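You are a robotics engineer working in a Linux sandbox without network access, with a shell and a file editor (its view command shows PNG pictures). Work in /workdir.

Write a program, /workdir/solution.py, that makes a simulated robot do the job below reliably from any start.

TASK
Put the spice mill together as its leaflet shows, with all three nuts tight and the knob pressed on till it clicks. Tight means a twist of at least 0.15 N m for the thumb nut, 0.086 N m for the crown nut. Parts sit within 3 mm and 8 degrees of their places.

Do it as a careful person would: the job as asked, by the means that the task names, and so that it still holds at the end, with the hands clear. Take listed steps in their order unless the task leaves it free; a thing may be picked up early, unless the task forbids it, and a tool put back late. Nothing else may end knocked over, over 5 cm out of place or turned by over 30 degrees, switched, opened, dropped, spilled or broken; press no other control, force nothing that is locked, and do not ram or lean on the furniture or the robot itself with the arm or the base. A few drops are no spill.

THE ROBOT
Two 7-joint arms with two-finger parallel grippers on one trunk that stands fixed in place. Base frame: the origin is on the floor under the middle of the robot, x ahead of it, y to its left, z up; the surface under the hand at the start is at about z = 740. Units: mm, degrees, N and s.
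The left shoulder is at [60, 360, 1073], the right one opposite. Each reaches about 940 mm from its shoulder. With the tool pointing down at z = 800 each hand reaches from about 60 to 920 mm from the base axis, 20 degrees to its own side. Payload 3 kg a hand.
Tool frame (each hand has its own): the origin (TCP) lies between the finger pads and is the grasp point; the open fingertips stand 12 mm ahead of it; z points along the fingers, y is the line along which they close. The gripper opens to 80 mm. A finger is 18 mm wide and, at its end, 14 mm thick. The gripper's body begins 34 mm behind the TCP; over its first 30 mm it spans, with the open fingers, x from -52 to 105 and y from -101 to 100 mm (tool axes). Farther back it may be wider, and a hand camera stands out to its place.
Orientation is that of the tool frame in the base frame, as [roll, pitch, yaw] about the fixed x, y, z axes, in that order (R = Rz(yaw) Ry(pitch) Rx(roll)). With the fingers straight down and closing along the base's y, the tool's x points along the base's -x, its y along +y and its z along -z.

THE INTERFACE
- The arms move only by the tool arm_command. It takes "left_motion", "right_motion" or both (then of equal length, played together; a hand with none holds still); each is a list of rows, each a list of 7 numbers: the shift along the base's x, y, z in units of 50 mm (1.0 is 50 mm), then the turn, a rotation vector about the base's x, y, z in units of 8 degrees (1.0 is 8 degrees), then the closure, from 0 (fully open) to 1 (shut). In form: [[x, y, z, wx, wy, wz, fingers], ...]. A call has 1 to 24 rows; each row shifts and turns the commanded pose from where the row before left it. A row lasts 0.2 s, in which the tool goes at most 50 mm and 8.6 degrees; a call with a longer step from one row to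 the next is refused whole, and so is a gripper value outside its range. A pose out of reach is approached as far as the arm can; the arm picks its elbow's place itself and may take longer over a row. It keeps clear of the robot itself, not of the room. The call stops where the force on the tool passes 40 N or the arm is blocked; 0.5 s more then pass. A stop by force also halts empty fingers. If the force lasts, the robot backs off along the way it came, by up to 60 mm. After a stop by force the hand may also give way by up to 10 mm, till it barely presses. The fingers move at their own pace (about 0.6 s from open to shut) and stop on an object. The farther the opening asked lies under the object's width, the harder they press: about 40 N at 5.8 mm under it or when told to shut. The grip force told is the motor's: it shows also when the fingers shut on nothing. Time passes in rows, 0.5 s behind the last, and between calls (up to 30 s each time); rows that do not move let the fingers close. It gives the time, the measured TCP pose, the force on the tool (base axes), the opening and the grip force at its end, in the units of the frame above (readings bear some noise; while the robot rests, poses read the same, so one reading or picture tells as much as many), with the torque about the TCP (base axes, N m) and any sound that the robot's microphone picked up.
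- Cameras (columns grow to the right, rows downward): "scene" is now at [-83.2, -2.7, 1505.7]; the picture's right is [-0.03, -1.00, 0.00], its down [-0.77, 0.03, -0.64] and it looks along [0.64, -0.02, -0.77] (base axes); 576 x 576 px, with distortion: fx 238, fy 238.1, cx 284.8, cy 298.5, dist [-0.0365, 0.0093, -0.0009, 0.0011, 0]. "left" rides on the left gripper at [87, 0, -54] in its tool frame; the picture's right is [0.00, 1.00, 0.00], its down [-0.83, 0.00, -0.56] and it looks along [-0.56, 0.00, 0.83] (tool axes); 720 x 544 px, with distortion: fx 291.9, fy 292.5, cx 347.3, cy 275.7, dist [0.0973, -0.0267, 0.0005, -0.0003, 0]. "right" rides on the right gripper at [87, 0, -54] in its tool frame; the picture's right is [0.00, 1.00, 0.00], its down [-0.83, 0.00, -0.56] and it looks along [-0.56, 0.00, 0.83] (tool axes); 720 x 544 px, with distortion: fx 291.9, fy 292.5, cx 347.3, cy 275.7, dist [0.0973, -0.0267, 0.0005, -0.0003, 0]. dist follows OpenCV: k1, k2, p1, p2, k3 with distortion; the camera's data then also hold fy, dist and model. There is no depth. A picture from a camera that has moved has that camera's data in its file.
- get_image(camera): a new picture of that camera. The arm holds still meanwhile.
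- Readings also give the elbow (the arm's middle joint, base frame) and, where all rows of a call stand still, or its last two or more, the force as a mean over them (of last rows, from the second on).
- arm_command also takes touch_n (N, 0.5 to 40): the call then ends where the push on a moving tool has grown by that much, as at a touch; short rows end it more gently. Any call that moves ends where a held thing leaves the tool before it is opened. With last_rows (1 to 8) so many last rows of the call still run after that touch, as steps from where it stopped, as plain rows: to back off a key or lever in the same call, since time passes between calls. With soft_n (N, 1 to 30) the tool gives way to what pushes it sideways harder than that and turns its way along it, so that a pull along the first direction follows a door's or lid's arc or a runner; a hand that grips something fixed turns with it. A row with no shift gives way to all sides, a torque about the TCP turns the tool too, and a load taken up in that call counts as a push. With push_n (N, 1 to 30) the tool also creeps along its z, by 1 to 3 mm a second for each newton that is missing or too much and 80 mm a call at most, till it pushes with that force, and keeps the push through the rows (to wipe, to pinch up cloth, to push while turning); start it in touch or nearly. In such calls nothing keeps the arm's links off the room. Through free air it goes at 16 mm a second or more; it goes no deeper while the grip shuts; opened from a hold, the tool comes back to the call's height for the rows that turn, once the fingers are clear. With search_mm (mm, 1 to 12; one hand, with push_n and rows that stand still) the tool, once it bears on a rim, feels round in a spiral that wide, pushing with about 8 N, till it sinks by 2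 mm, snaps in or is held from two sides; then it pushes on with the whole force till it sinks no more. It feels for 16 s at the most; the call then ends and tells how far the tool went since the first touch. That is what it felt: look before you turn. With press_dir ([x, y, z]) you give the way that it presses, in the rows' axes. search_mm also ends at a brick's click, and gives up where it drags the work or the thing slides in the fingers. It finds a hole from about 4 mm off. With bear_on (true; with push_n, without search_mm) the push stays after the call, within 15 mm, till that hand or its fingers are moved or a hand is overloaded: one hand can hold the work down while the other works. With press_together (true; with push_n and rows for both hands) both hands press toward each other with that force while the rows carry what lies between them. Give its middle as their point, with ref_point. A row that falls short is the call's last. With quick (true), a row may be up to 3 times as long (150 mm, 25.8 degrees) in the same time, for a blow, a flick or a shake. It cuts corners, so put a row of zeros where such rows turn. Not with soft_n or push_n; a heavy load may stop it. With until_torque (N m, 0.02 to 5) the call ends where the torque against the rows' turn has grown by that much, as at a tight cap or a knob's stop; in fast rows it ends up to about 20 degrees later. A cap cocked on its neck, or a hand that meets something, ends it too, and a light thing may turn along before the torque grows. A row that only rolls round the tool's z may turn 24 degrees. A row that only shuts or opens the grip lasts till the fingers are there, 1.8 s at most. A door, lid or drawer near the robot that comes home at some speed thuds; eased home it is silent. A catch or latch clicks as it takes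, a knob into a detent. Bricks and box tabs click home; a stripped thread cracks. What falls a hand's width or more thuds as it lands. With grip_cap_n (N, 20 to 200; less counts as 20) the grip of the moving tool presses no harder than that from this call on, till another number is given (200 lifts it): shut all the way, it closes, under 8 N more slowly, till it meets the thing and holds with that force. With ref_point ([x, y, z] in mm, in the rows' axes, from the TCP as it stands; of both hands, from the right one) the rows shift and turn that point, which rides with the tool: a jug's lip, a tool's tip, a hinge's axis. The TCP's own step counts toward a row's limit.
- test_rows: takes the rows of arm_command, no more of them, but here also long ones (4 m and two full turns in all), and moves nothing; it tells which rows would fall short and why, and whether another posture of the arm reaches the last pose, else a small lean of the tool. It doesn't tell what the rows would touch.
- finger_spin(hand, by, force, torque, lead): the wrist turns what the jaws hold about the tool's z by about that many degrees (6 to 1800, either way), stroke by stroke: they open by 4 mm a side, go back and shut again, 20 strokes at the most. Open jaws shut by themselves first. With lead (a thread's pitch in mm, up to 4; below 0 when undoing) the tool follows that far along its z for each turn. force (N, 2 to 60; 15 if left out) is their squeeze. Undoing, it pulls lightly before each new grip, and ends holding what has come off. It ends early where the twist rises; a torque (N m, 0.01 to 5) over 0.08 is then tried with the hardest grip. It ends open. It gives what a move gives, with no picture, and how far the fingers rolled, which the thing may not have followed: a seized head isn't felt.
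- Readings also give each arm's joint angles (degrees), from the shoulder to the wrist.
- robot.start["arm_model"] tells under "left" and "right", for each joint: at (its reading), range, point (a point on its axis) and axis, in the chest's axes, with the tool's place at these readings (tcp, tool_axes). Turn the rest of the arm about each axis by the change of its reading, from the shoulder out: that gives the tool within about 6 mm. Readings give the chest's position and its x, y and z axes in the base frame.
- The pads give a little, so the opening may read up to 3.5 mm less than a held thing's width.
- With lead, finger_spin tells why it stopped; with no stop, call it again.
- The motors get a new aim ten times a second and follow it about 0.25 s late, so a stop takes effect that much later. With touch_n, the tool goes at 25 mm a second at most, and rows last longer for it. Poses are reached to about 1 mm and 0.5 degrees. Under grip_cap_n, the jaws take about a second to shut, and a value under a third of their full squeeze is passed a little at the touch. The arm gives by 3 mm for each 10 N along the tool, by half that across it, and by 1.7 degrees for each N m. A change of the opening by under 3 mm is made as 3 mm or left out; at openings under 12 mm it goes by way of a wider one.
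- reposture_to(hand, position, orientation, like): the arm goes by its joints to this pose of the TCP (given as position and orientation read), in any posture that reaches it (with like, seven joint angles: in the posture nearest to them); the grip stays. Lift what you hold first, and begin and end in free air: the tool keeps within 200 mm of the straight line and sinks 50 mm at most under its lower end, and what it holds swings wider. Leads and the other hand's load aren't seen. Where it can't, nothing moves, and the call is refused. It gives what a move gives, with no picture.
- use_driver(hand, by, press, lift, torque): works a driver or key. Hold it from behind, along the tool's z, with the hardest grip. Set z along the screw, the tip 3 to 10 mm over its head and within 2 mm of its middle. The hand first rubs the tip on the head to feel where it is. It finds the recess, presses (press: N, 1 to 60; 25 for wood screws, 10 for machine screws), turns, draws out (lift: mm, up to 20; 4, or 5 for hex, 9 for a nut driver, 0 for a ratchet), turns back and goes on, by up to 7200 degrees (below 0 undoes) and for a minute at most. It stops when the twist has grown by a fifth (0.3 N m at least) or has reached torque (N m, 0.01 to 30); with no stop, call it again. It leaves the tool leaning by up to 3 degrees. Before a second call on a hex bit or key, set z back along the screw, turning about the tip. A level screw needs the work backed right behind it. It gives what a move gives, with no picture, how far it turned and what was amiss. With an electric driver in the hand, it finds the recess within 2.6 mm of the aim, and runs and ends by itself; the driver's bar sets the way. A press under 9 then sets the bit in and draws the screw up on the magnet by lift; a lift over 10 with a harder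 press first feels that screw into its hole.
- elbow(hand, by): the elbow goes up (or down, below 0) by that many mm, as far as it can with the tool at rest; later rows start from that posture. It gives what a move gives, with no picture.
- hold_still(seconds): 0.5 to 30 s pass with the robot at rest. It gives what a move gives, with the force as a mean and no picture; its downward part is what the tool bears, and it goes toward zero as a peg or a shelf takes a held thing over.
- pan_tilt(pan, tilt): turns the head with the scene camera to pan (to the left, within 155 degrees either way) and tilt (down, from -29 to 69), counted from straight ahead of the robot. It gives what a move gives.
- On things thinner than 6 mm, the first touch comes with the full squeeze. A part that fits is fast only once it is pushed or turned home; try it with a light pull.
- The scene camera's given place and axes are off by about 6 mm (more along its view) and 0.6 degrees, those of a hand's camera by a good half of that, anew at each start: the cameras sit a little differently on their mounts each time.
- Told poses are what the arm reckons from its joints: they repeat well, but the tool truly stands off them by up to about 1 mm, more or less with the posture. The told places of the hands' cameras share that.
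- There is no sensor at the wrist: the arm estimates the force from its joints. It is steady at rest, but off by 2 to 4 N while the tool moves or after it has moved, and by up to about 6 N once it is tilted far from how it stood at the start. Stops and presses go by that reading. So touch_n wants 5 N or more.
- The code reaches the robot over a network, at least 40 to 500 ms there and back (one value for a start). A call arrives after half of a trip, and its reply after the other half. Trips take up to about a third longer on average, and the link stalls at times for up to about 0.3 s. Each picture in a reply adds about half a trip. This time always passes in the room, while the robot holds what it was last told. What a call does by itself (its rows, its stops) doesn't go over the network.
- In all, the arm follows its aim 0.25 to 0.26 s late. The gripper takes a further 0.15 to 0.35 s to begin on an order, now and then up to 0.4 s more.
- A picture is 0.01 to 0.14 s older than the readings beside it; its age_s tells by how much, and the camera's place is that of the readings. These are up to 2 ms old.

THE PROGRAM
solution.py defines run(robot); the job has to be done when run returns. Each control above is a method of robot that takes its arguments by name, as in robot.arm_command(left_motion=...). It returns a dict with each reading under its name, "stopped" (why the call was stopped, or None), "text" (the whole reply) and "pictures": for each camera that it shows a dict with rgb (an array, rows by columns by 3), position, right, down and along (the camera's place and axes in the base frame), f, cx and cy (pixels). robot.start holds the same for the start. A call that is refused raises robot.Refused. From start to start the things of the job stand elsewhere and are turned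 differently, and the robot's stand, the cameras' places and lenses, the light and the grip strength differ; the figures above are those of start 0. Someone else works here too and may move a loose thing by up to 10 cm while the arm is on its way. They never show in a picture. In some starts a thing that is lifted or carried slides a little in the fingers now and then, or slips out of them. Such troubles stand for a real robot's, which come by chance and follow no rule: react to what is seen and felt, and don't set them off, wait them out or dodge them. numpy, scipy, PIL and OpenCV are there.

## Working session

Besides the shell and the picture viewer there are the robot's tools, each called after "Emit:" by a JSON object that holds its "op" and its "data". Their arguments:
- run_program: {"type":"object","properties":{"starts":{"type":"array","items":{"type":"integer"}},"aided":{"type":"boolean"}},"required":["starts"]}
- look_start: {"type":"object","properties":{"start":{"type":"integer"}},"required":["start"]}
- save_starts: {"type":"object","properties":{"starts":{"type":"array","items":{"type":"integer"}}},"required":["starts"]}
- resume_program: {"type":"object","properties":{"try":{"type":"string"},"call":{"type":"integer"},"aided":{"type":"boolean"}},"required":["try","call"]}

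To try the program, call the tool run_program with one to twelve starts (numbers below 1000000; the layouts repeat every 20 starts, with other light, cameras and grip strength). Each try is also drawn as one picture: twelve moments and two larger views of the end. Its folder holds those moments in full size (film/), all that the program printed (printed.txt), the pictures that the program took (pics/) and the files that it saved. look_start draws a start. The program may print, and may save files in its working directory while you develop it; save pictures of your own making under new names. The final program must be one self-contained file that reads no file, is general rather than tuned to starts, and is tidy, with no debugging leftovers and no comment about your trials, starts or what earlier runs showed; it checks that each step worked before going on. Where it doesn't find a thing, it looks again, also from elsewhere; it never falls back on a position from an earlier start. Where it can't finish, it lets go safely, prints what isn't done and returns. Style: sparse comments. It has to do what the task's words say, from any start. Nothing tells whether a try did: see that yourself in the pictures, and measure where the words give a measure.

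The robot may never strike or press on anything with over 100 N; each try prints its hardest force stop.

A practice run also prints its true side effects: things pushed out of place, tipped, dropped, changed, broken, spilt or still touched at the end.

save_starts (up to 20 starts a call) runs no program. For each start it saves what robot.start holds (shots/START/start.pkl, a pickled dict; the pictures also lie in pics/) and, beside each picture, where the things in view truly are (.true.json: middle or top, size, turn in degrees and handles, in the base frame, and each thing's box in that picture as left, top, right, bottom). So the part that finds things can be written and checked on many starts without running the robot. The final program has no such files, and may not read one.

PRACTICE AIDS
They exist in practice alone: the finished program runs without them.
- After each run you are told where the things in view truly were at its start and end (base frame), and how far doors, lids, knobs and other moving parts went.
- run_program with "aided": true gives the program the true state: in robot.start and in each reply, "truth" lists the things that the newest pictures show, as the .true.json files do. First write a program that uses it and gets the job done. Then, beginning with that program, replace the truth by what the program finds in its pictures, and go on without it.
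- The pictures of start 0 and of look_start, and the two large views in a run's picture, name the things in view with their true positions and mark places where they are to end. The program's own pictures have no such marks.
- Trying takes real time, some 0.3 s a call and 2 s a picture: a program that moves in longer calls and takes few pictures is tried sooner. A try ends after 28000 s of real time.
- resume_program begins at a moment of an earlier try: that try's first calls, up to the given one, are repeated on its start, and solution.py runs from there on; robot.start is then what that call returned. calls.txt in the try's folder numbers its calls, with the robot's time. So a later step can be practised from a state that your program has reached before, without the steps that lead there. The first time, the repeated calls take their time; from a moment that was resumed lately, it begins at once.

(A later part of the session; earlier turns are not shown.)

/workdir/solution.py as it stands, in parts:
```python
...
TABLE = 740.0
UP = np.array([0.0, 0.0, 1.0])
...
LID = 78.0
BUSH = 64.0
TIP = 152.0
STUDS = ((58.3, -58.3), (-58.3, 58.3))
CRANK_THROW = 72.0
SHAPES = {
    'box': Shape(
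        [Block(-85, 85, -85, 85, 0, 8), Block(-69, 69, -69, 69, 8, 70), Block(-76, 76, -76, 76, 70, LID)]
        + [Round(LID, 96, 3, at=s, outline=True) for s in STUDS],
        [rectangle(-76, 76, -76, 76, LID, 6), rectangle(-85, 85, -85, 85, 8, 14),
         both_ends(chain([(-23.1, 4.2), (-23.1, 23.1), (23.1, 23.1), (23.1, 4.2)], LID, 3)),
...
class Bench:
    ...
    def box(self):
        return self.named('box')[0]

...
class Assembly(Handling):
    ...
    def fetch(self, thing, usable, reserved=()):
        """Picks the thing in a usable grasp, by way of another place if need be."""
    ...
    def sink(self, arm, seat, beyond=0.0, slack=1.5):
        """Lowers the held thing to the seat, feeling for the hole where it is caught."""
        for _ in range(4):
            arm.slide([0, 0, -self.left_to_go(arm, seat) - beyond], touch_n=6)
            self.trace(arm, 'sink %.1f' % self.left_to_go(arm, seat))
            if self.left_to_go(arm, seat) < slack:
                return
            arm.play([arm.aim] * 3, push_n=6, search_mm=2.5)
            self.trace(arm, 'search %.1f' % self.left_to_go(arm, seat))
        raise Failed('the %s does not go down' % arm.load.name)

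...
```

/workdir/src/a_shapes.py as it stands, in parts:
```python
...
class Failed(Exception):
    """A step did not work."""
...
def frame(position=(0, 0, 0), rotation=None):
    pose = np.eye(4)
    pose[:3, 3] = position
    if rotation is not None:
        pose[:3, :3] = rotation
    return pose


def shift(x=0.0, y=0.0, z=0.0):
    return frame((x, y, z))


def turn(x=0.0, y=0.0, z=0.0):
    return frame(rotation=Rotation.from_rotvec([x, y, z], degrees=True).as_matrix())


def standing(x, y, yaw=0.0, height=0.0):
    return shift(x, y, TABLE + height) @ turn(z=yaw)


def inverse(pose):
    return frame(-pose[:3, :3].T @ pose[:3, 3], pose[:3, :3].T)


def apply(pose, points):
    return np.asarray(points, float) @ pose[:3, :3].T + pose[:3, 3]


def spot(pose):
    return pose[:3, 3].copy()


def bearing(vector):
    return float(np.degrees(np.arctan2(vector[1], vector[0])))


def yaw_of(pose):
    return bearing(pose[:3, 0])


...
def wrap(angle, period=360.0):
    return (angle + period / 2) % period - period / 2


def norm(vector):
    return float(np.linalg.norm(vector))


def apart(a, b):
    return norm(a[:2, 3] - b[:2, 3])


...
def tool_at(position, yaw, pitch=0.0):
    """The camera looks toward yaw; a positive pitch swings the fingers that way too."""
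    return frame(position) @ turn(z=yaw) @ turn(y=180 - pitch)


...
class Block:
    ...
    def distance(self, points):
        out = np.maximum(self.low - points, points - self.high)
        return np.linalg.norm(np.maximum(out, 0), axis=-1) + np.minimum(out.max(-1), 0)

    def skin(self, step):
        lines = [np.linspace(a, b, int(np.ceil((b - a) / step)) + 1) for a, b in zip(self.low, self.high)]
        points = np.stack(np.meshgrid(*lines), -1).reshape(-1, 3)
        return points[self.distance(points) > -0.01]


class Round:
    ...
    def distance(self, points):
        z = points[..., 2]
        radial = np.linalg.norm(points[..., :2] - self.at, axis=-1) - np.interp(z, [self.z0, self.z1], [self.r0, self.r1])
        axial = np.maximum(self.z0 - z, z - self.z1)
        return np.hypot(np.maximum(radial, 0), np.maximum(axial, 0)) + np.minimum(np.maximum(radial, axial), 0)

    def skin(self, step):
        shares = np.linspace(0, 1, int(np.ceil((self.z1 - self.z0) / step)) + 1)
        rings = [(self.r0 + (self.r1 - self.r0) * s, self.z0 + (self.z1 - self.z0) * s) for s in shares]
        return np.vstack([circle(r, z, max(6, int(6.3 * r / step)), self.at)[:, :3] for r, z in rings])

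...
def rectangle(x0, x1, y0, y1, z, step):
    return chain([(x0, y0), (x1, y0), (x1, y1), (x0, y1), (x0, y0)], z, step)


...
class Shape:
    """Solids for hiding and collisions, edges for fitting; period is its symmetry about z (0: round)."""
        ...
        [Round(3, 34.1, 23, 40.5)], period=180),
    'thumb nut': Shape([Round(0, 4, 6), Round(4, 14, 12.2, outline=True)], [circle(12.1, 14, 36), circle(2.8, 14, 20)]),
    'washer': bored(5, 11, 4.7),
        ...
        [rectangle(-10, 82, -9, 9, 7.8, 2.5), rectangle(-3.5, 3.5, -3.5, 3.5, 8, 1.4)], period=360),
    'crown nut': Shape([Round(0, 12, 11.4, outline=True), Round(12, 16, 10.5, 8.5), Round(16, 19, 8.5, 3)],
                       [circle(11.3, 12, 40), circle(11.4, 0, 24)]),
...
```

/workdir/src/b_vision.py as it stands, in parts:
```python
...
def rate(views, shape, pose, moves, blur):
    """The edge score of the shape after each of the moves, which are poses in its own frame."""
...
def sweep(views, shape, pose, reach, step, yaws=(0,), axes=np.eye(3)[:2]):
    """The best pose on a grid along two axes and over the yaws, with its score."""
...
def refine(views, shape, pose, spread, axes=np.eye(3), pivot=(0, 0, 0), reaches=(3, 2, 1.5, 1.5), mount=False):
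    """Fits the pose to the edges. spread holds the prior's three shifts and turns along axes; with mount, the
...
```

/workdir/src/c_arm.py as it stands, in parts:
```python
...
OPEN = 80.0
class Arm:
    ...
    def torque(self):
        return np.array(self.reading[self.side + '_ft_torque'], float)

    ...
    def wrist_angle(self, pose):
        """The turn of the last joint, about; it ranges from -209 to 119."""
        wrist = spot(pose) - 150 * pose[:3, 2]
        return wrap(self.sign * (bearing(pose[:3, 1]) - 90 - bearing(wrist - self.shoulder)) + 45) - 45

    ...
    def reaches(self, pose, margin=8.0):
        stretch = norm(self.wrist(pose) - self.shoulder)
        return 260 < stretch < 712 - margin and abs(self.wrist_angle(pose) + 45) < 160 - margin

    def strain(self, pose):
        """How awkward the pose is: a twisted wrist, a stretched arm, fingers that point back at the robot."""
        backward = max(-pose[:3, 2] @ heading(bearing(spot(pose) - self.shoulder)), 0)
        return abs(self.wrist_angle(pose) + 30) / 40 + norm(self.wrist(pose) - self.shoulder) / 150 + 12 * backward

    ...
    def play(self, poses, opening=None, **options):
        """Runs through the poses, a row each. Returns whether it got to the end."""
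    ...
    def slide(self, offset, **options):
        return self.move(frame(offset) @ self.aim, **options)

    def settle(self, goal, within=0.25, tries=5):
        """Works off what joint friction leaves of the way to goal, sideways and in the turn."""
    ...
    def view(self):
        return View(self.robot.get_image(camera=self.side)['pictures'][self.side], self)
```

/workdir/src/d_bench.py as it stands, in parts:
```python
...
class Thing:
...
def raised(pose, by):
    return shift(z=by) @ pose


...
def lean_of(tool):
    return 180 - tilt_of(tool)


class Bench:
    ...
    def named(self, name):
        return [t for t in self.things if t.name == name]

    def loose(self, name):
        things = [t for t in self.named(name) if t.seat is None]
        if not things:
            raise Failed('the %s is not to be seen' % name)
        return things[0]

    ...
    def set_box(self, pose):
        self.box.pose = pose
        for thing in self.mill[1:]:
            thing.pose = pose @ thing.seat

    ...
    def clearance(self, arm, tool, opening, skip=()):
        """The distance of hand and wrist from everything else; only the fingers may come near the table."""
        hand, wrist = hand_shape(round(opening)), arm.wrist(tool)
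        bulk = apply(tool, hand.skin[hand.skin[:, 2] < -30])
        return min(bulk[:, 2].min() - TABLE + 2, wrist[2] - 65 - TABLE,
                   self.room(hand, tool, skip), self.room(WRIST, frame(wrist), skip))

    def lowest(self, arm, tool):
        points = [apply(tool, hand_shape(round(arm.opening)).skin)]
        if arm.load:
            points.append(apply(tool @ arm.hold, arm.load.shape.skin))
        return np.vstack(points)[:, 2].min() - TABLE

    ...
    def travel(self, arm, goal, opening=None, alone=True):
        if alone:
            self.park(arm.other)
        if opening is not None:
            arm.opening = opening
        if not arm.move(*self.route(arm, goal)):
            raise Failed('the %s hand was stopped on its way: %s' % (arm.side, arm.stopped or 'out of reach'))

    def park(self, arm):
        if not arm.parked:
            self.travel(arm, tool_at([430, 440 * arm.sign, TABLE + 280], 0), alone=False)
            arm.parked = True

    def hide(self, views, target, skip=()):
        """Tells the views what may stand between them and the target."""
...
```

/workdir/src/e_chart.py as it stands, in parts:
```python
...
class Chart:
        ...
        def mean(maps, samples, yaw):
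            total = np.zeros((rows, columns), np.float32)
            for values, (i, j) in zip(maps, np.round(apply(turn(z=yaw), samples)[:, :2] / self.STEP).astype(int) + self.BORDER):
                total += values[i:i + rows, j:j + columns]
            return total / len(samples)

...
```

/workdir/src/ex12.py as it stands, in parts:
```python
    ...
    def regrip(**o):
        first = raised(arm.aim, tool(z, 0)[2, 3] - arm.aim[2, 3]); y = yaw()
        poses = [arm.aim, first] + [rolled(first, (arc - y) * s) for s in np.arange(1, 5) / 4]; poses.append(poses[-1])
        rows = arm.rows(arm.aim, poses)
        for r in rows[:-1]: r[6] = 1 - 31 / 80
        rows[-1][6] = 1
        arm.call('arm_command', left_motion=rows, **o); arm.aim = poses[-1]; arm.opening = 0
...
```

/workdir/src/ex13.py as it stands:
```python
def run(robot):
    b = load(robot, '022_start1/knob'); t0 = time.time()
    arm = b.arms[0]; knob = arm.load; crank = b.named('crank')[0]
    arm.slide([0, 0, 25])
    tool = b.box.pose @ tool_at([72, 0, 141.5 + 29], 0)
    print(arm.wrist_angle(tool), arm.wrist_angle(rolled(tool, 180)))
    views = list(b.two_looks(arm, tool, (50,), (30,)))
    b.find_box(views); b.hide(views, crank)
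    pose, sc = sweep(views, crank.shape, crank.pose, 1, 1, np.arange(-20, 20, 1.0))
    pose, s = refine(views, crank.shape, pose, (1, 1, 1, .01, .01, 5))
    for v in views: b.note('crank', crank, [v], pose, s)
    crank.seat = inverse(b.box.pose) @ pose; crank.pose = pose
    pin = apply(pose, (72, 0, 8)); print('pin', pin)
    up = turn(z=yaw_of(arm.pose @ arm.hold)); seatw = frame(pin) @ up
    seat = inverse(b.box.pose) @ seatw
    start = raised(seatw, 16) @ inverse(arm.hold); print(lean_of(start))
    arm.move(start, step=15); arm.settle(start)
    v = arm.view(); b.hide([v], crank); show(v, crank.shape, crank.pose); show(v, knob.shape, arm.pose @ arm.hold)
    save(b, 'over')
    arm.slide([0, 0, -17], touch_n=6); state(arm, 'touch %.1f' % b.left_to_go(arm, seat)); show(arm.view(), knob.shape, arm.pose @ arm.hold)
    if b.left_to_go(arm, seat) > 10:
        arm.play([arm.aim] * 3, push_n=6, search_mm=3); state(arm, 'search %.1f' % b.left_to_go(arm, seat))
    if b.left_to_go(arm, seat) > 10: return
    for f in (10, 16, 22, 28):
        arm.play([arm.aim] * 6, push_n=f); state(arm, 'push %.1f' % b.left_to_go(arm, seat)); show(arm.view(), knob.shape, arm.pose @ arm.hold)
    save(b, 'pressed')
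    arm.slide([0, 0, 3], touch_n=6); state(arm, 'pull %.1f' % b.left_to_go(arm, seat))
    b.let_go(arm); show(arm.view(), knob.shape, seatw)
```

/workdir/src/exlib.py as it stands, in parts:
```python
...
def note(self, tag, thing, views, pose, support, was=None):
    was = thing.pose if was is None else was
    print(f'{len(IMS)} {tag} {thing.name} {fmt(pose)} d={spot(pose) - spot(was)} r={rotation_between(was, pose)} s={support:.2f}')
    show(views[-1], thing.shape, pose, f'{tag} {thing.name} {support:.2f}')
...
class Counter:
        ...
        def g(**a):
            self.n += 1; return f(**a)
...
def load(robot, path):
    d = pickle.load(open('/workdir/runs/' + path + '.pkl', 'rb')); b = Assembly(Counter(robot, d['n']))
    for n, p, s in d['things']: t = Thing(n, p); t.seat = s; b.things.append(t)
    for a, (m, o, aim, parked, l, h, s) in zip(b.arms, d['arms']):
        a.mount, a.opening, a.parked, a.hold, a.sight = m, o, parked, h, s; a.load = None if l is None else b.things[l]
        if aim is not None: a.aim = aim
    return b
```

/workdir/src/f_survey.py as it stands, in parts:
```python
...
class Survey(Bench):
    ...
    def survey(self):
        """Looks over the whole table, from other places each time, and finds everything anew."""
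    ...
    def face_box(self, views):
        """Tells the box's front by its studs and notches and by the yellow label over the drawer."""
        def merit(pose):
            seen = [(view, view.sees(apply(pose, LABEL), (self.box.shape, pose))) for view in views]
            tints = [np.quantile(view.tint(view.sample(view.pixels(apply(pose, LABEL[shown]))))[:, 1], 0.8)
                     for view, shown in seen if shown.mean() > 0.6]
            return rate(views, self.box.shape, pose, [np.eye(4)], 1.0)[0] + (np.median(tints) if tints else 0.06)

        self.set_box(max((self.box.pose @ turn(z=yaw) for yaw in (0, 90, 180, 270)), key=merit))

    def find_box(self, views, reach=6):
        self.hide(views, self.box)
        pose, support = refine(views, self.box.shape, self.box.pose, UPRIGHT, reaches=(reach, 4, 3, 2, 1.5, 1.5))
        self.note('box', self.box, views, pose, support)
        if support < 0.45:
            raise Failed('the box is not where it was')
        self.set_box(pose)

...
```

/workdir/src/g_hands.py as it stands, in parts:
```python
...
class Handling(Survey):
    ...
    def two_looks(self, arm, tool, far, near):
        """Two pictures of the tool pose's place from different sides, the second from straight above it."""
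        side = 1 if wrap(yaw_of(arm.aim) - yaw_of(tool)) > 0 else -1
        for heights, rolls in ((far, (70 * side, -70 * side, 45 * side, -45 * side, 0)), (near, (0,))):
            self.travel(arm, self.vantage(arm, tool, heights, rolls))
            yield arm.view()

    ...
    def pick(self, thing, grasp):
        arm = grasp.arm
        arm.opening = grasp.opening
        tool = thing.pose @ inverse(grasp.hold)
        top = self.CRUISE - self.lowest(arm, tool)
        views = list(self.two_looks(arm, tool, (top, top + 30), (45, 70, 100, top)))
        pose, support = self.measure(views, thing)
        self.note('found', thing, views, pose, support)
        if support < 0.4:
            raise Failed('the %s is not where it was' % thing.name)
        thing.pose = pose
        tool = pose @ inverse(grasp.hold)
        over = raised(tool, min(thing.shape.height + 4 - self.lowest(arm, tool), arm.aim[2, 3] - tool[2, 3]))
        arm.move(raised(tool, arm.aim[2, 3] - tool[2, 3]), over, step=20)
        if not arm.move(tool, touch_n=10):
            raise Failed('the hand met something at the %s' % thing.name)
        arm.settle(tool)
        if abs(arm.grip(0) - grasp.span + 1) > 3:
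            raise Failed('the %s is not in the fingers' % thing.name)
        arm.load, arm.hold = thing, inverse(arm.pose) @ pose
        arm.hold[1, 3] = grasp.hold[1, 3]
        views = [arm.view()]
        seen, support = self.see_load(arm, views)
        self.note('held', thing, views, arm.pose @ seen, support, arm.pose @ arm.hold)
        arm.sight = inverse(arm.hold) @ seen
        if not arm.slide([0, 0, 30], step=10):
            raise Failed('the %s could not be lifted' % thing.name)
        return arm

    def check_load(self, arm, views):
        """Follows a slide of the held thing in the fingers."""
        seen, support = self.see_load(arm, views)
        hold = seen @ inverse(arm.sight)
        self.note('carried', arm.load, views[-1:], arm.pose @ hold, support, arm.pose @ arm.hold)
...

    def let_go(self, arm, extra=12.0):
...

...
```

```bash
cd /workdir && cat > src/h_box.py <<'EOF'


# ---------------------------------------------------------------- room to work

# what the drawer and the hand that holds it sweep in front of the box
CORRIDOR = Shape([Block(-38, 38, -215, -85, 7, 50), Block(-68, 68, -195, -90, 22, 70), Block(-103, 103, -200, -85, 68, 250),
                  Block(-20, 20, -290, -200, 80, 250)])


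class Placing(Handling):
    def place_box(self):
        """Draws the box to where both hands reach it, its front toward the robot and the drawer's way free."""
        fixed = self.named('block') + self.named('spindle')
        for _ in range(14):
            arm, path, in_path, in_front = self.plan_box(fixed)
            reserved = [Thing('box', pose) for pose in path[::3] + path[-1:]] + [Thing('corridor', path[-1], CORRIDOR)]
            if not in_path and len(path) > 1:
                self.drag_box(arm, path)
            elif in_path or in_front:
                for thing in in_path or in_front:
                    move = self.plan_aside(thing, reserved=reserved)
                    if move:
                        self.carry(thing, *move)
                        break
                else:
                    fixed += in_path or in_front
            else:
                return
        raise Failed('there is no room for the box')

    def plan_box(self, fixed):
        """The way of the box that disturbs least: the arm, the poses, the parts in its path and before its front."""
        x, y, yaw = *spot(self.box.pose)[:2], yaw_of(self.box.pose)
        arm = min(self.arms, key=lambda arm: norm(spot(self.box.pose) - arm.shoulder))
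        xs, ys, yaws = x + np.arange(-260, 101, 10), y + np.arange(-220, 221, 10), yaw + np.arange(0, 360, 7.5)
        start = (26, 22, 0)
        places = np.stack(np.meshgrid(xs, ys, [TABLE], indexing='ij'), -1)[:, :, 0]
        turns = np.array([turn(z=a)[:3, :3] for a in yaws])
        stretch = {a: np.linalg.norm((places - a.shoulder)[..., :2], axis=2)[..., None] for a in self.arms}
        askew = abs(wrap(yaws + 90))
        excess = np.maximum(np.maximum(*stretch.values()) - 725, 545 - places[..., :1]) / 4
        excess = np.maximum(excess, askew - 12)
        goals = excess <= 0
        goals[start] = excess[start] < 4
        closed = np.broadcast_to((stretch[arm] > max(stretch[arm][start], 760)) | (places[..., :1] < 480), goals.shape).copy()

        rim = rectangle(-85, 85, -85, 85, 4, 20)[:, :3]
        lane = CORRIDOR.skin[::7]
        goal_places, goal_turns = (values[index] for values, index in ((places, np.nonzero(goals)[:2]), (turns, np.nonzero(goals)[2])))
        effort = np.full(goals.shape, np.inf)
        effort[goals] = np.broadcast_to(askew, goals.shape)[goals] / 4 + np.linalg.norm(goal_places[:, :2] - (620, 0), axis=1) / 25
        for fixture in self.fixtures:
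            room = fixture.shape.distance(places[:, :, None, None] + (rim @ turns.transpose(0, 2, 1)) - TABLE * UP).min(-1)
            closed |= room < min(10, room[start])
            room = fixture.shape.distance(goal_places[:, None] + lane @ goal_turns.transpose(0, 2, 1) - TABLE * UP).min(-1)
            effort[goals] += 60 * (room < 0)

        parts = self.things[1:]
        hits, blocks = np.zeros((2, *goals.shape), int)
        for bit, part in enumerate(parts):
            points = apply(part.pose, part.shape.skin[::1 + len(part.shape.skin) // 150])
            room = np.stack([np.linalg.norm(np.maximum(abs(((points - places[:, :, None]) @ r)[..., :2]) - 85, 0), axis=-1).min(-1)
                             for r in turns], -1)
            hit = room < min(11, room[start] - 0.5)
            block = CORRIDOR.distance((points - goal_places[:, None]) @ goal_turns).min(-1) < 3
            block &= part.name != 'drawer'
            effort[goals] += 6 * (room[goals] < 30)
            if part in fixed:
                closed |= hit
                effort[goals] += np.where(block, np.inf, 0)
            else:
                hits |= hit.astype(int) << bit
                blocks[goals] |= block.astype(int) << bit

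        def toll(bits):
            return sum(25 + part.shape.radius / 2 for bit, part in enumerate(parts) if bits >> bit & 1) if bits else 0

        steps = [(step, norm(step) / 2) for step in itertools.product((-1, 0, 1), repeat=3) if any(step)]
        closed[[0, -1]] = closed[:, [0, -1]] = True
        queue, before, best = [(0.0, start, 0, start)], {}, (np.inf, None, 0)
        while queue and queue[0][0] < best[0]:
            cost, node, bits, parent = heapq.heappop(queue)
            if node in before:
                continue
            before[node] = parent
            best = min(best, (cost + effort[node] + toll(blocks[node] & ~bits), node, bits), key=lambda end: end[0])
            for (i, j, k), length in steps:
                other = (node[0] + i, node[1] + j, (node[2] + k) % len(yaws))
                if other not in before and not closed[other]:
                    extra = length + 12 * (node == start) + toll(hits[other] & ~bits)
                    heapq.heappush(queue, (cost + extra, other, bits | hits[other], node))
        _, node, bits = best
        if node is None:
            raise Failed('there is no room for the box')
        nodes = [node]
        while nodes[0] != start:
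            nodes.insert(0, before[nodes[0]])
        path = [standing(xs[i], ys[j], yaws[k], self.box.pose[2, 3] - TABLE) for i, j, k in nodes]
        return arm, path, *([part for bit, part in enumerate(parts) if mask >> bit & 1] for mask in (bits, blocks[node]))

    def drag_box(self, arm, path):
        """Slides the box along the path with the fingers spread in its socket."""
        def awkwardness(grip):
            angles = [arm.wrist_angle(pose @ grip) for pose in path]
            free = abs(np.diff(angles)).max() < 30 and self.clearance(arm, path[0] @ grip, 20, [self.box]) > 4
            return abs(np.array(angles) + 45).max() if free else np.inf

        grip = min((tool_at([0, 0, 83], yaw) for yaw in (45, 135, 225, 315)), key=awkwardness)
        if awkwardness(grip) > 155:
            raise Failed('the box cannot be taken hold of')
        arm.opening = 12
        self.find_box(list(self.two_looks(arm, self.box.pose @ grip, (100, 125), (70, 100))))
        tool = self.box.pose @ grip
        arm.move(raised(tool, arm.aim[2, 3] - tool[2, 3]), raised(tool, 14), step=20)
        arm.settle(raised(tool, 14))
        if not arm.move(tool, touch_n=8) or not 15 < arm.grip(OPEN) < 23:
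            arm.grip(12)
            raise Failed("the fingers did not find the box's socket")
        done = arm.play([pose @ grip for pose in path[1:]])
        self.set_box(standing(*spot(arm.pose)[:2], facing(arm.pose) - facing(grip), self.box.pose[2, 3] - TABLE))
        arm.grip(12)
        arm.slide([0, 0, 40], step=15)
        if not done:
            raise Failed('the box did not slide')
        views = []
        for side in (-40, 40):
            self.travel(arm, tool_at(spot(self.box.pose) + [-130, side, 180], -side / 2), 40)
            views.append(arm.view())
        self.find_box(views)
        self.face_box(views)
EOF
cat > src/j_steps.py <<'EOF'


# ---------------------------------------------------------------- fitting parts

class Fitting(Placing):
    def seatings(self, arm, hold, thing, seat, opening, ways=None):
        """The turns of a seat in the box at which the hand can hold the thing there, best first.
        ways are the directions in the box that the hand may face, each with the arc that it has to roll through."""
        found = []
        yaws = np.arange(0, 360, thing.shape.period or 15)
        if ways:
            yaws = [way - facing(seat @ inverse(hold)) for way, _ in ways]
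        for yaw, arc in zip(yaws, [arc for _, arc in ways] if ways else itertools.repeat(0)):
            turned = seat @ turn(z=yaw)
            tool = self.box.pose @ turned @ inverse(hold)
            if arm.reaches(tool, roll=arc) and self.clearance(arm, tool, opening, self.mill + [thing]) > 8:
                room = self.clearance(arm, tool, opening, [thing])
                if room > 0.2:
                    found.append((min(room, 10) - abs(arm.wrist_angle(tool)) / 30, turned))
        return [turned for _, turned in sorted(found, key=lambda pair: -pair[0])]

    def look_at_mill(self, arm, tool):
        """Measures the box, and what the hand holds, from over a tool pose."""
        top = self.CRUISE + 15 - self.lowest(arm, tool)
        views = list(self.two_looks(arm, tool, (top, top + 25), (top, top + 25)))
        self.find_box(views)
        if arm.load:
            self.check_load(arm, views)
        return views

    def bring(self, thing, seat, ways=None):
        """Fetches the thing and holds it high over its seat. Returns the arm, the seat as turned, and the views."""
        arm = self.fetch(thing, lambda g: self.seatings(g.arm, g.hold, thing, seat, g.span + 10, ways))
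        seats = self.seatings(arm, arm.grasp.hold, thing, seat, arm.grasp.span + 10, ways)
        return arm, seats[0], self.look_at_mill(arm, self.box.pose @ seats[0] @ inverse(arm.hold))

    def left_to_go(self, arm, seat):
        return float((arm.pose @ arm.hold)[2, 3] - (self.box.pose @ seat)[2, 3])

    def sink(self, arm, seat, entry, beyond=0.0, slack=1.5):
        """Lowers the held thing to the seat, from entry mm above it by touch, feeling for the hole where it is caught."""
        start = self.box.pose @ raised(seat, entry + 3) @ inverse(arm.hold)
        arm.move(raised(start, arm.aim[2, 3] - start[2, 3]), start, step=15)
        arm.settle(start)
        twist = {'hopper': 1.2, 'crank': 5}.get(arm.load.name, 0)
        for trial in (0, 0, 1, -2, 3, -4, 5, -6) if twist else (0,) * 4:
            if trial:
                axis = frame(spot(arm.pose @ arm.hold))
                arm.move(raised(arm.aim, 2), raised(axis @ turn(z=trial * twist) @ inverse(axis) @ arm.aim, 2))
            arm.slide([0, 0, -self.left_to_go(arm, seat) - beyond], touch_n=6)
            self.trace(arm, 'sink %.1f' % self.left_to_go(arm, seat))
            arm.check_grip()
            if self.left_to_go(arm, seat) < slack:
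                return
            if not trial or arm.load.name == 'crank':
                arm.play([arm.aim] * 3, push_n=6, search_mm=3)
                self.trace(arm, 'search %.1f' % self.left_to_go(arm, seat))
        raise Failed('the %s does not go down' % arm.load.name)

    def leave(self, arm, seat):
        thing = arm.load
        self.let_go(arm)
        thing.seat, thing.pose = seat, self.box.pose @ seat
        self.rise(arm)
        return thing

    def height_off(self, views, thing):
        """How far over its seat the thing shows; infinite where it doesn't show there."""
        self.hide(views, thing)
        pose, support = refine(views, thing.shape, thing.pose, (0.4, 0.4, 5, 0.01, 0.01, 3), reaches=(5, 3, 2, 1.5))
        self.note('seated', thing, views, pose, support)
        return pose[2, 3] - thing.pose[2, 3] if support > 0.4 else np.inf

    def confirm(self, arm, thing):
        """Looks, if need be from more sides, whether the thing sits at its seat."""
        if abs(self.height_off([arm.view()], thing)) > 2:
            views = self.look_at_mill(arm, tool_at(spot(thing.pose), facing(arm.aim)))
            if abs(self.height_off(views, thing)) > 2.5:
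                thing.seat = None
                raise Failed('the %s does not sit at its place' % thing.name)

    def stack(self, name, height, entry, drop=0.0, yaw=0.0):
        """Puts a part on the mill's axis; with drop it slides the last of the way, where the hand can't follow."""
        arm, release, _ = self.bring(self.loose(name), shift(z=height + drop) @ turn(z=yaw))
        self.sink(arm, release, entry - height - drop, 0.0 if drop else 1.0)
        self.confirm(arm, self.leave(arm, raised(release, -drop)))

    def find_crank(self, views):
        """Measures where the crank points and how it hangs."""
        crank = self.named('crank')[0]
        self.hide(views, crank)
        moves = [turn(z=yaw) @ turn(y=droop) for yaw in range(-15, 15) for droop in (0, 2.5, 5)]
        seats = [shift(z=133) @ turn(z=yaw) for yaw in range(0, 360, 30)]
        scores = np.array([rate(views, crank.shape, self.box.pose @ seat, moves, 1.0) for seat in seats])
        i, j = np.unravel_index(scores.argmax(), scores.shape)
        pose = self.box.pose @ seats[i] @ moves[j]
        pose, support = refine(views, crank.shape, pose, (0.5, 0.5, 1, 0.01, 2, 5), pose[:3, :3])
        self.note('crank', crank, views, pose, support)
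        if support < 0.4:
            raise Failed('the crank does not show on the spindle')
        crank.pose, crank.seat = pose, inverse(self.box.pose) @ pose
        return yaw_of(crank.seat)

    def swing(self, arm, by, step):
        """Takes the hand round the mill's axis."""
        axis = frame(spot(self.box.pose))
        shares = np.linspace(0, 1, int(abs(by) / step) + 2)[1:]
        if not arm.play([axis @ turn(z=by * s) @ inverse(axis) @ arm.aim for s in shares]):
            raise Failed('the crank does not turn')

    def wind(self, arm, nut, thread, way):
        """Runs a nut down in strokes until the twist is felt. way is where the hand faces at mid-stroke."""
        height = nut.seat[2, 3]

        def tool(yaw):
            return self.box.pose @ tool_at([*nut.seat[:2, 3], height + thread.tips + 12], way + yaw)

        top = self.CRUISE - self.lowest(arm, tool(0))
        if apart(arm.aim, tool(0)) > 5:
            self.travel(arm, raised(tool(0), top), alone=False)
        arm.grip(thread.opening)
        arm.move(raised(tool(0), arm.aim[2, 3] - tool(0)[2, 3]))
        if not arm.move(tool(0), touch_n=10):
            raise Failed('the hand met something at the %s' % nut.name)
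        arm.settle(tool(0))
        yaw, cap, free = 0.0, 20, []
        for _ in range(60):
            arm.regrip(thread.opening, tool(0)[2, 3] - arm.pose[2, 3], thread.arc - yaw, cap)
            if not thread.opening - 11 < arm.width < thread.opening - 4:
                raise Failed('the %s is not between the fingers' % nut.name)
            yaw, felt = thread.arc, []
            if len(free) < 8 or height > thread.tight + 0.8 * thread.pitch:
                free.append(arm.torque[2])
                step = 2 * thread.arc
            else:
                step = 20
            while yaw > -thread.arc:
                step = min(step, yaw + thread.arc)
                if not arm.roll(-step):
                    raise Failed('the hand was stopped at the %s' % nut.name)
                yaw -= step
                height = max(height - thread.pitch * step / 360, thread.tight)
                felt.append(arm.torque[2] - np.median(free))
                if len(felt) >= 4 and np.mean(felt[-4:]) > thread.twist + 0.06:
                    self.trace(arm, 'tight %s' % np.round(felt, 2))
                    arm.grip(thread.opening + 3, grip_cap_n=200)
                    nut.seat[2, 3] = thread.tight
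                    return
                step = 4 if max(felt[-2:]) > 0.1 else 20
            self.trace(arm, 'stroke %.1f %s' % (height, np.round(felt, 2)))
            nut.seat[2, 3] = height
            if len(felt) == 1:
                free.append(arm.torque[2])
            elif np.median(felt) > 0.09:
                cap = 200
        raise Failed('the %s does not get tight' % nut.name)


# ---------------------------------------------------------------- the leaflet's steps

# heights of the nut's foot when set on and when tight, its pitch, the twist asked for,
# and the hand's stroke: half arc, opening, fingertips over the nut's foot
Thread = collections.namedtuple('Thread', 'loose tight pitch twist arc opening tips')
THUMB = Thread(88.0, 81.3, 1.0, 0.15, 50, 30.5, 7.0)
CROWN = Thread(145.7, 141.3, 0.8, 0.086, 45, 29.5, 3.0)
DRAWER_SEAT = shift(0, -69, 10)


class Assembly(Fitting):
    def insert_drawer(self):
        self.place_box()
        drawer = self.loose('drawer')
        ahead, started, inside = (shift(0, -out, 1.3) @ DRAWER_SEAT for out in (108, 88, 48))
        arm = self.fetch(drawer, lambda g: all(self.seatings(g.arm, g.hold, drawer, seat, 72) for seat in (ahead, shift(y=-4) @ inside)),
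                         [Thing('corridor', self.box.pose, CORRIDOR)])
        for aside, up in ((0, 0), (0, 2), (0, -1.5), (1.5, 0.5), (-1.5, 0.5), (0, 4)):
            views = self.look_at_mill(arm, self.box.pose @ ahead @ inverse(arm.hold))
            tools = [self.box.pose @ shift(aside, 0, up) @ seat @ inverse(arm.hold) for seat in (ahead, started, inside)]
            arm.move(raised(tools[0], 25), step=20)
            arm.move(tools[0], touch_n=10)
            arm.settle(tools[0])
            before = self.box.pose
            went = arm.move(tools[1], touch_n=7)
            self.find_box([arm.view()], 16)
            self.trace(arm, 'drawer started %s %.1f' % (went, apart(before, self.box.pose)))
            arm.check_grip()
            if went and apart(before, self.box.pose) < 4:
                arm.move(tools[2], touch_n=7)
                arm.slide([0, 0, -1.3 - up], touch_n=7)
                seat = shift(y=apply(inverse(self.box.pose), spot(arm.pose @ arm.hold))[1] + 69) @ DRAWER_SEAT
                self.leave(arm, seat)
                return
            arm.move(tools[0], raised(tools[0], 30), step=10)
        raise Failed('the drawer does not go in')

    def close_drawer(self):
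        drawer = self.named('drawer')[0]
        for _ in range(4):
            pusher = tool_at([0, -69 - 29 - 9, 36], 90)
            arm = min(self.arms, key=lambda arm: arm.strain(self.box.pose @ pusher) + arm.parked)
            self.look_at_mill(arm, self.box.pose @ shift(y=-30) @ pusher)
            out = self.drawer_out([arm.view()], drawer)
            if out < 1.5:
                return
            start = self.box.pose @ shift(y=-out - 10) @ pusher
            self.travel(arm, raised(start, 30), 0)
            if not arm.move(start, touch_n=10):
                raise Failed('the hand met something before the drawer')
            arm.move(self.box.pose @ shift(y=1.5) @ pusher, touch_n=15)
            arm.move(self.box.pose @ shift(y=-15) @ pusher, step=15)
            self.rise(arm)
        raise Failed('the drawer does not shut')

    def drawer_out(self, views, drawer):
        """Measures how far the drawer stands out."""
        self.hide(views, drawer)
        outs = np.arange(-2, 100, 1.0)
        scores = [rate(views, SHAPES['drawer front'], self.box.pose @ shift(y=-out) @ DRAWER_SEAT, [np.eye(4)], 0.6)[0] for out in outs]
        drawer.seat = shift(y=-outs[np.argmax(scores)]) @ DRAWER_SEAT
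        drawer.pose = self.box.pose @ drawer.seat
        self.note('out', Thing('drawer front', self.box.pose @ DRAWER_SEAT), views, drawer.pose, max(scores))
        return outs[np.argmax(scores)]

    def set_thumb_nut(self, stud):
        nuts = [t for t in self.named('thumb nut') if t.seat is None] or [self.loose('thumb nut')]
        nut = max(nuts, key=lambda t: t.pose[1, 3] * np.sign(apply(self.box.pose, (*stud, 0))[1] - self.box.pose[1, 3]))
        arm, seat, _ = self.bring(nut, shift(*stud, THUMB.loose), [(bearing(stud) + 180, THUMB.arc)])
        self.sink(arm, seat, 96 - THUMB.loose, 1.0, 2.0)
        arm.grip(THUMB.opening)
        arm.load, nut.seat, nut.pose = None, seat, self.box.pose @ seat

    def tighten_thumb_nut(self, stud):
        nut = min((t for t in self.mill if t.name == 'thumb nut'), key=lambda t: norm(t.seat[:2, 3] - stud))
        way = bearing(stud) + 180
        tool = self.box.pose @ tool_at([*stud, 100], way)
        arm = min((arm for arm in self.arms if arm.reaches(tool, 0, THUMB.arc)), key=lambda arm: apart(arm.aim, tool), default=None)
        if not arm:
            raise Failed('the thumb nut is out of reach')
        self.park(arm.other)
        self.wind(arm, nut, THUMB, way)
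        self.rise(arm)
        views = self.look_at_mill(arm, tool)
        if abs(self.height_off(views, nut)) > 2.5:
            raise Failed('the thumb nut is not down on the hopper')

    def fit_crank(self):
        crank = self.loose('crank')
        arm = min(self.arms, key=lambda arm: arm.parked)
        views = self.look_at_mill(arm, tool_at(spot(self.box.pose), bearing(spot(self.box.pose) - arm.shoulder)))
        spindle = self.named('spindle')[0]
        self.hide(views, spindle)
        pose, _ = sweep(views, SHAPES['square'], spindle.pose, 1.5, 0.5, range(-45, 45, 3))
        pose, support = refine(views, SHAPES['square'], pose, (1, 1, 0.5, 0.01, 0.01, 5), reaches=(2, 1.5, 1.5))
        self.note('square', Thing('square', spindle.pose), views, pose, support)
        if support < 0.4:
            raise Failed("the spindle's square does not show")
        yaw = wrap(yaw_of(pose) - yaw_of(self.box.pose), 90)
        arm, seat, _ = self.bring(crank, shift(z=133.5) @ turn(z=yaw))
        self.sink(arm, seat, TIP - 133.5, 0.5)
        self.swing(arm, -yaw_of(inverse(self.box.pose) @ arm.pose @ arm.hold), 4)
        self.leave(arm, shift(z=133))
        self.find_crank(self.look_at_mill(arm, arm.aim))

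    def set_crown_nut(self):
        arm, seat, _ = self.bring(self.loose('crown nut'), shift(z=CROWN.loose))
        self.sink(arm, seat, TIP - CROWN.loose, 1.0, 2.0)
        self.confirm(arm, self.leave(arm, seat))

    def tighten_crown_nut(self):
        """One hand forks the crank's end, so that the spindle can't turn along."""
        arm, helper = self.arms
        nut = self.named('crown nut')[0]
        yaw = self.find_crank(self.look_at_mill(arm, self.box.pose @ tool_at([0, 0, 160], 90)))
        if abs(yaw) > 25:
            yaw = self.point_crank()
        fork = self.box.pose @ turn(z=yaw) @ tool_at([78, 0, 136], 180, 65)
        self.travel(helper, fork @ shift(z=-45), 50)
        if not helper.move(fork, touch_n=10):
            raise Failed('the hand met something at the crank')
        helper.settle(fork)
        helper.grip(20.5)
        self.swing(helper, -yaw, 3)
        self.wind(arm, nut, CROWN, 0)
        self.rise(arm)
        helper.grip(40)
        helper.move(helper.aim @ shift(z=-45), step=15)
        views = self.look_at_mill(arm, self.box.pose @ tool_at([0, 0, 160], 90))
        self.find_crank(views)
        if abs(self.height_off(views, nut)) > 2.5:
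            raise Failed('the crown nut is not down on the crank')

    def press_knob(self):
        knob, crank = self.loose('knob'), self.named('crank')[0]
        pin = shift(CRANK_THROW, 0, 8)
        arm, seat, views = self.bring(knob, frame(spot(crank.seat @ pin)), [(0, 0), (180, 0)])
        self.find_crank(views)
        seat[:3, 3] = spot(crank.seat @ pin)
        self.sink(arm, seat, 13, 0.0, 5.0)
        for force in (12, 18, 24, 30, 30):
            arm.play([arm.aim] * 6, push_n=force)
            self.trace(arm, 'push %.1f' % self.left_to_go(arm, seat))
            if 'heard' in arm.reading['text']:
                break
        else:
            raise Failed('the knob does not click')
        arm.play([arm.aim] * 4, push_n=2)
        self.leave(arm, seat)

    def point_crank(self):
        """Nudges the crank, between nearly shut fingers, to where the leaflet has it. Returns what is left."""
        crank, knobs = self.named('crank')[0], [t for t in self.mill if t.name == 'knob']
        cage, height = (27.5, 172) if knobs else (19.5, 144)
        arm = self.arms[1]
        for trial in range(6):
            yaw = self.find_crank(self.look_at_mill(arm, self.box.pose @ turn(z=yaw_of(crank.seat)) @ tool_at([50, 0, height], 180)))
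            for knob in knobs:
                knob.seat = crank.seat @ shift(CRANK_THROW, 0, 8)
                knob.pose = self.box.pose @ knob.seat
            if abs(yaw) < 1 + trial / 4:
                return yaw
            tool = self.box.pose @ turn(z=yaw) @ tool_at([CRANK_THROW if knobs else 50, 0, height], 180)
            self.travel(arm, raised(tool, 30), cage + 14)
            if not arm.move(tool, touch_n=8):
                raise Failed('the hand met something at the crank')
            arm.settle(tool)
            arm.grip(cage)
            self.swing(arm, -yaw, 1.5)
            arm.settle(self.box.pose @ turn(z=-yaw) @ inverse(self.box.pose) @ tool)
            arm.grip(cage + 12)
            self.rise(arm)
        raise Failed('the crank does not stay where it should point')

    def recover(self):
        """Frees the hands after a step that went wrong."""
        for arm in self.arms:
            if arm.load and arm.width < 1.5:
                arm.load = None
            if not arm.load:
                arm.grip(arm.width + 8 if arm.opening < arm.width + 2 else arm.opening, grip_cap_n=200)
            if lean_of(arm.aim) > 50:
                arm.move(arm.aim @ shift(z=-45), step=15)
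            self.rise(arm)

    def steps(self):
        yield 'the drawer', self.insert_drawer
        yield 'shutting the drawer', self.close_drawer
        yield 'the spindle', lambda: self.stack('spindle', 48, BUSH)
        yield 'the cone burr', lambda: self.stack('cone', 66.5, TIP, 40.5)
        yield 'the ring burr', lambda: self.stack('ring', 70, TIP, 29)
        yield 'the spacer', lambda: self.stack('spacer', 86.5, TIP, 13)
        yield 'the hopper', lambda: self.stack('hopper', LID, TIP - 30, yaw=-45)
        for order, stud in zip(('first', 'second'), STUDS):
            yield 'the %s thumb nut' % order, functools.partial(self.set_thumb_nut, stud)
            yield 'tightening the %s thumb nut' % order, functools.partial(self.tighten_thumb_nut, stud)
        yield 'the washer', lambda: self.stack('washer', 120, TIP)
        yield 'the collar', lambda: self.stack('collar', 125, TIP)
        yield 'the crank', self.fit_crank
        yield 'the crown nut', self.set_crown_nut
        yield 'tightening the crown nut', self.tighten_crown_nut
        yield 'the knob', self.press_knob
        yield 'pointing the crank', self.point_crank

    def attempt(self, step):
        for _ in range(5):
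            try:
                if not self.fixtures:
                    self.recover()
                    self.survey()
                    for arm in self.arms:
                        if arm.load:
                            self.put_away(arm)
                step()
                return True
            except (Failed, self.robot.Refused) as trouble:
                print('Looking again, since %s.' % trouble)
                self.note_trouble()
                self.fixtures = []
        return False

    def work(self, first=0):
        steps = list(self.steps())
        for index, (name, step) in enumerate(steps):
            if index < first:
                continue
            if not self.attempt(step):
                print('Not done: %s.' % ', '.join(name for name, _ in steps[index:]))
                break
            self.note_step(index, name)
        else:
            print('The spice mill is put together.')
        self.recover()
        for arm in self.arms:
            self.park(arm)


def run(robot):
    Assembly(robot).work()
EOF
```

```text
(no output)
```

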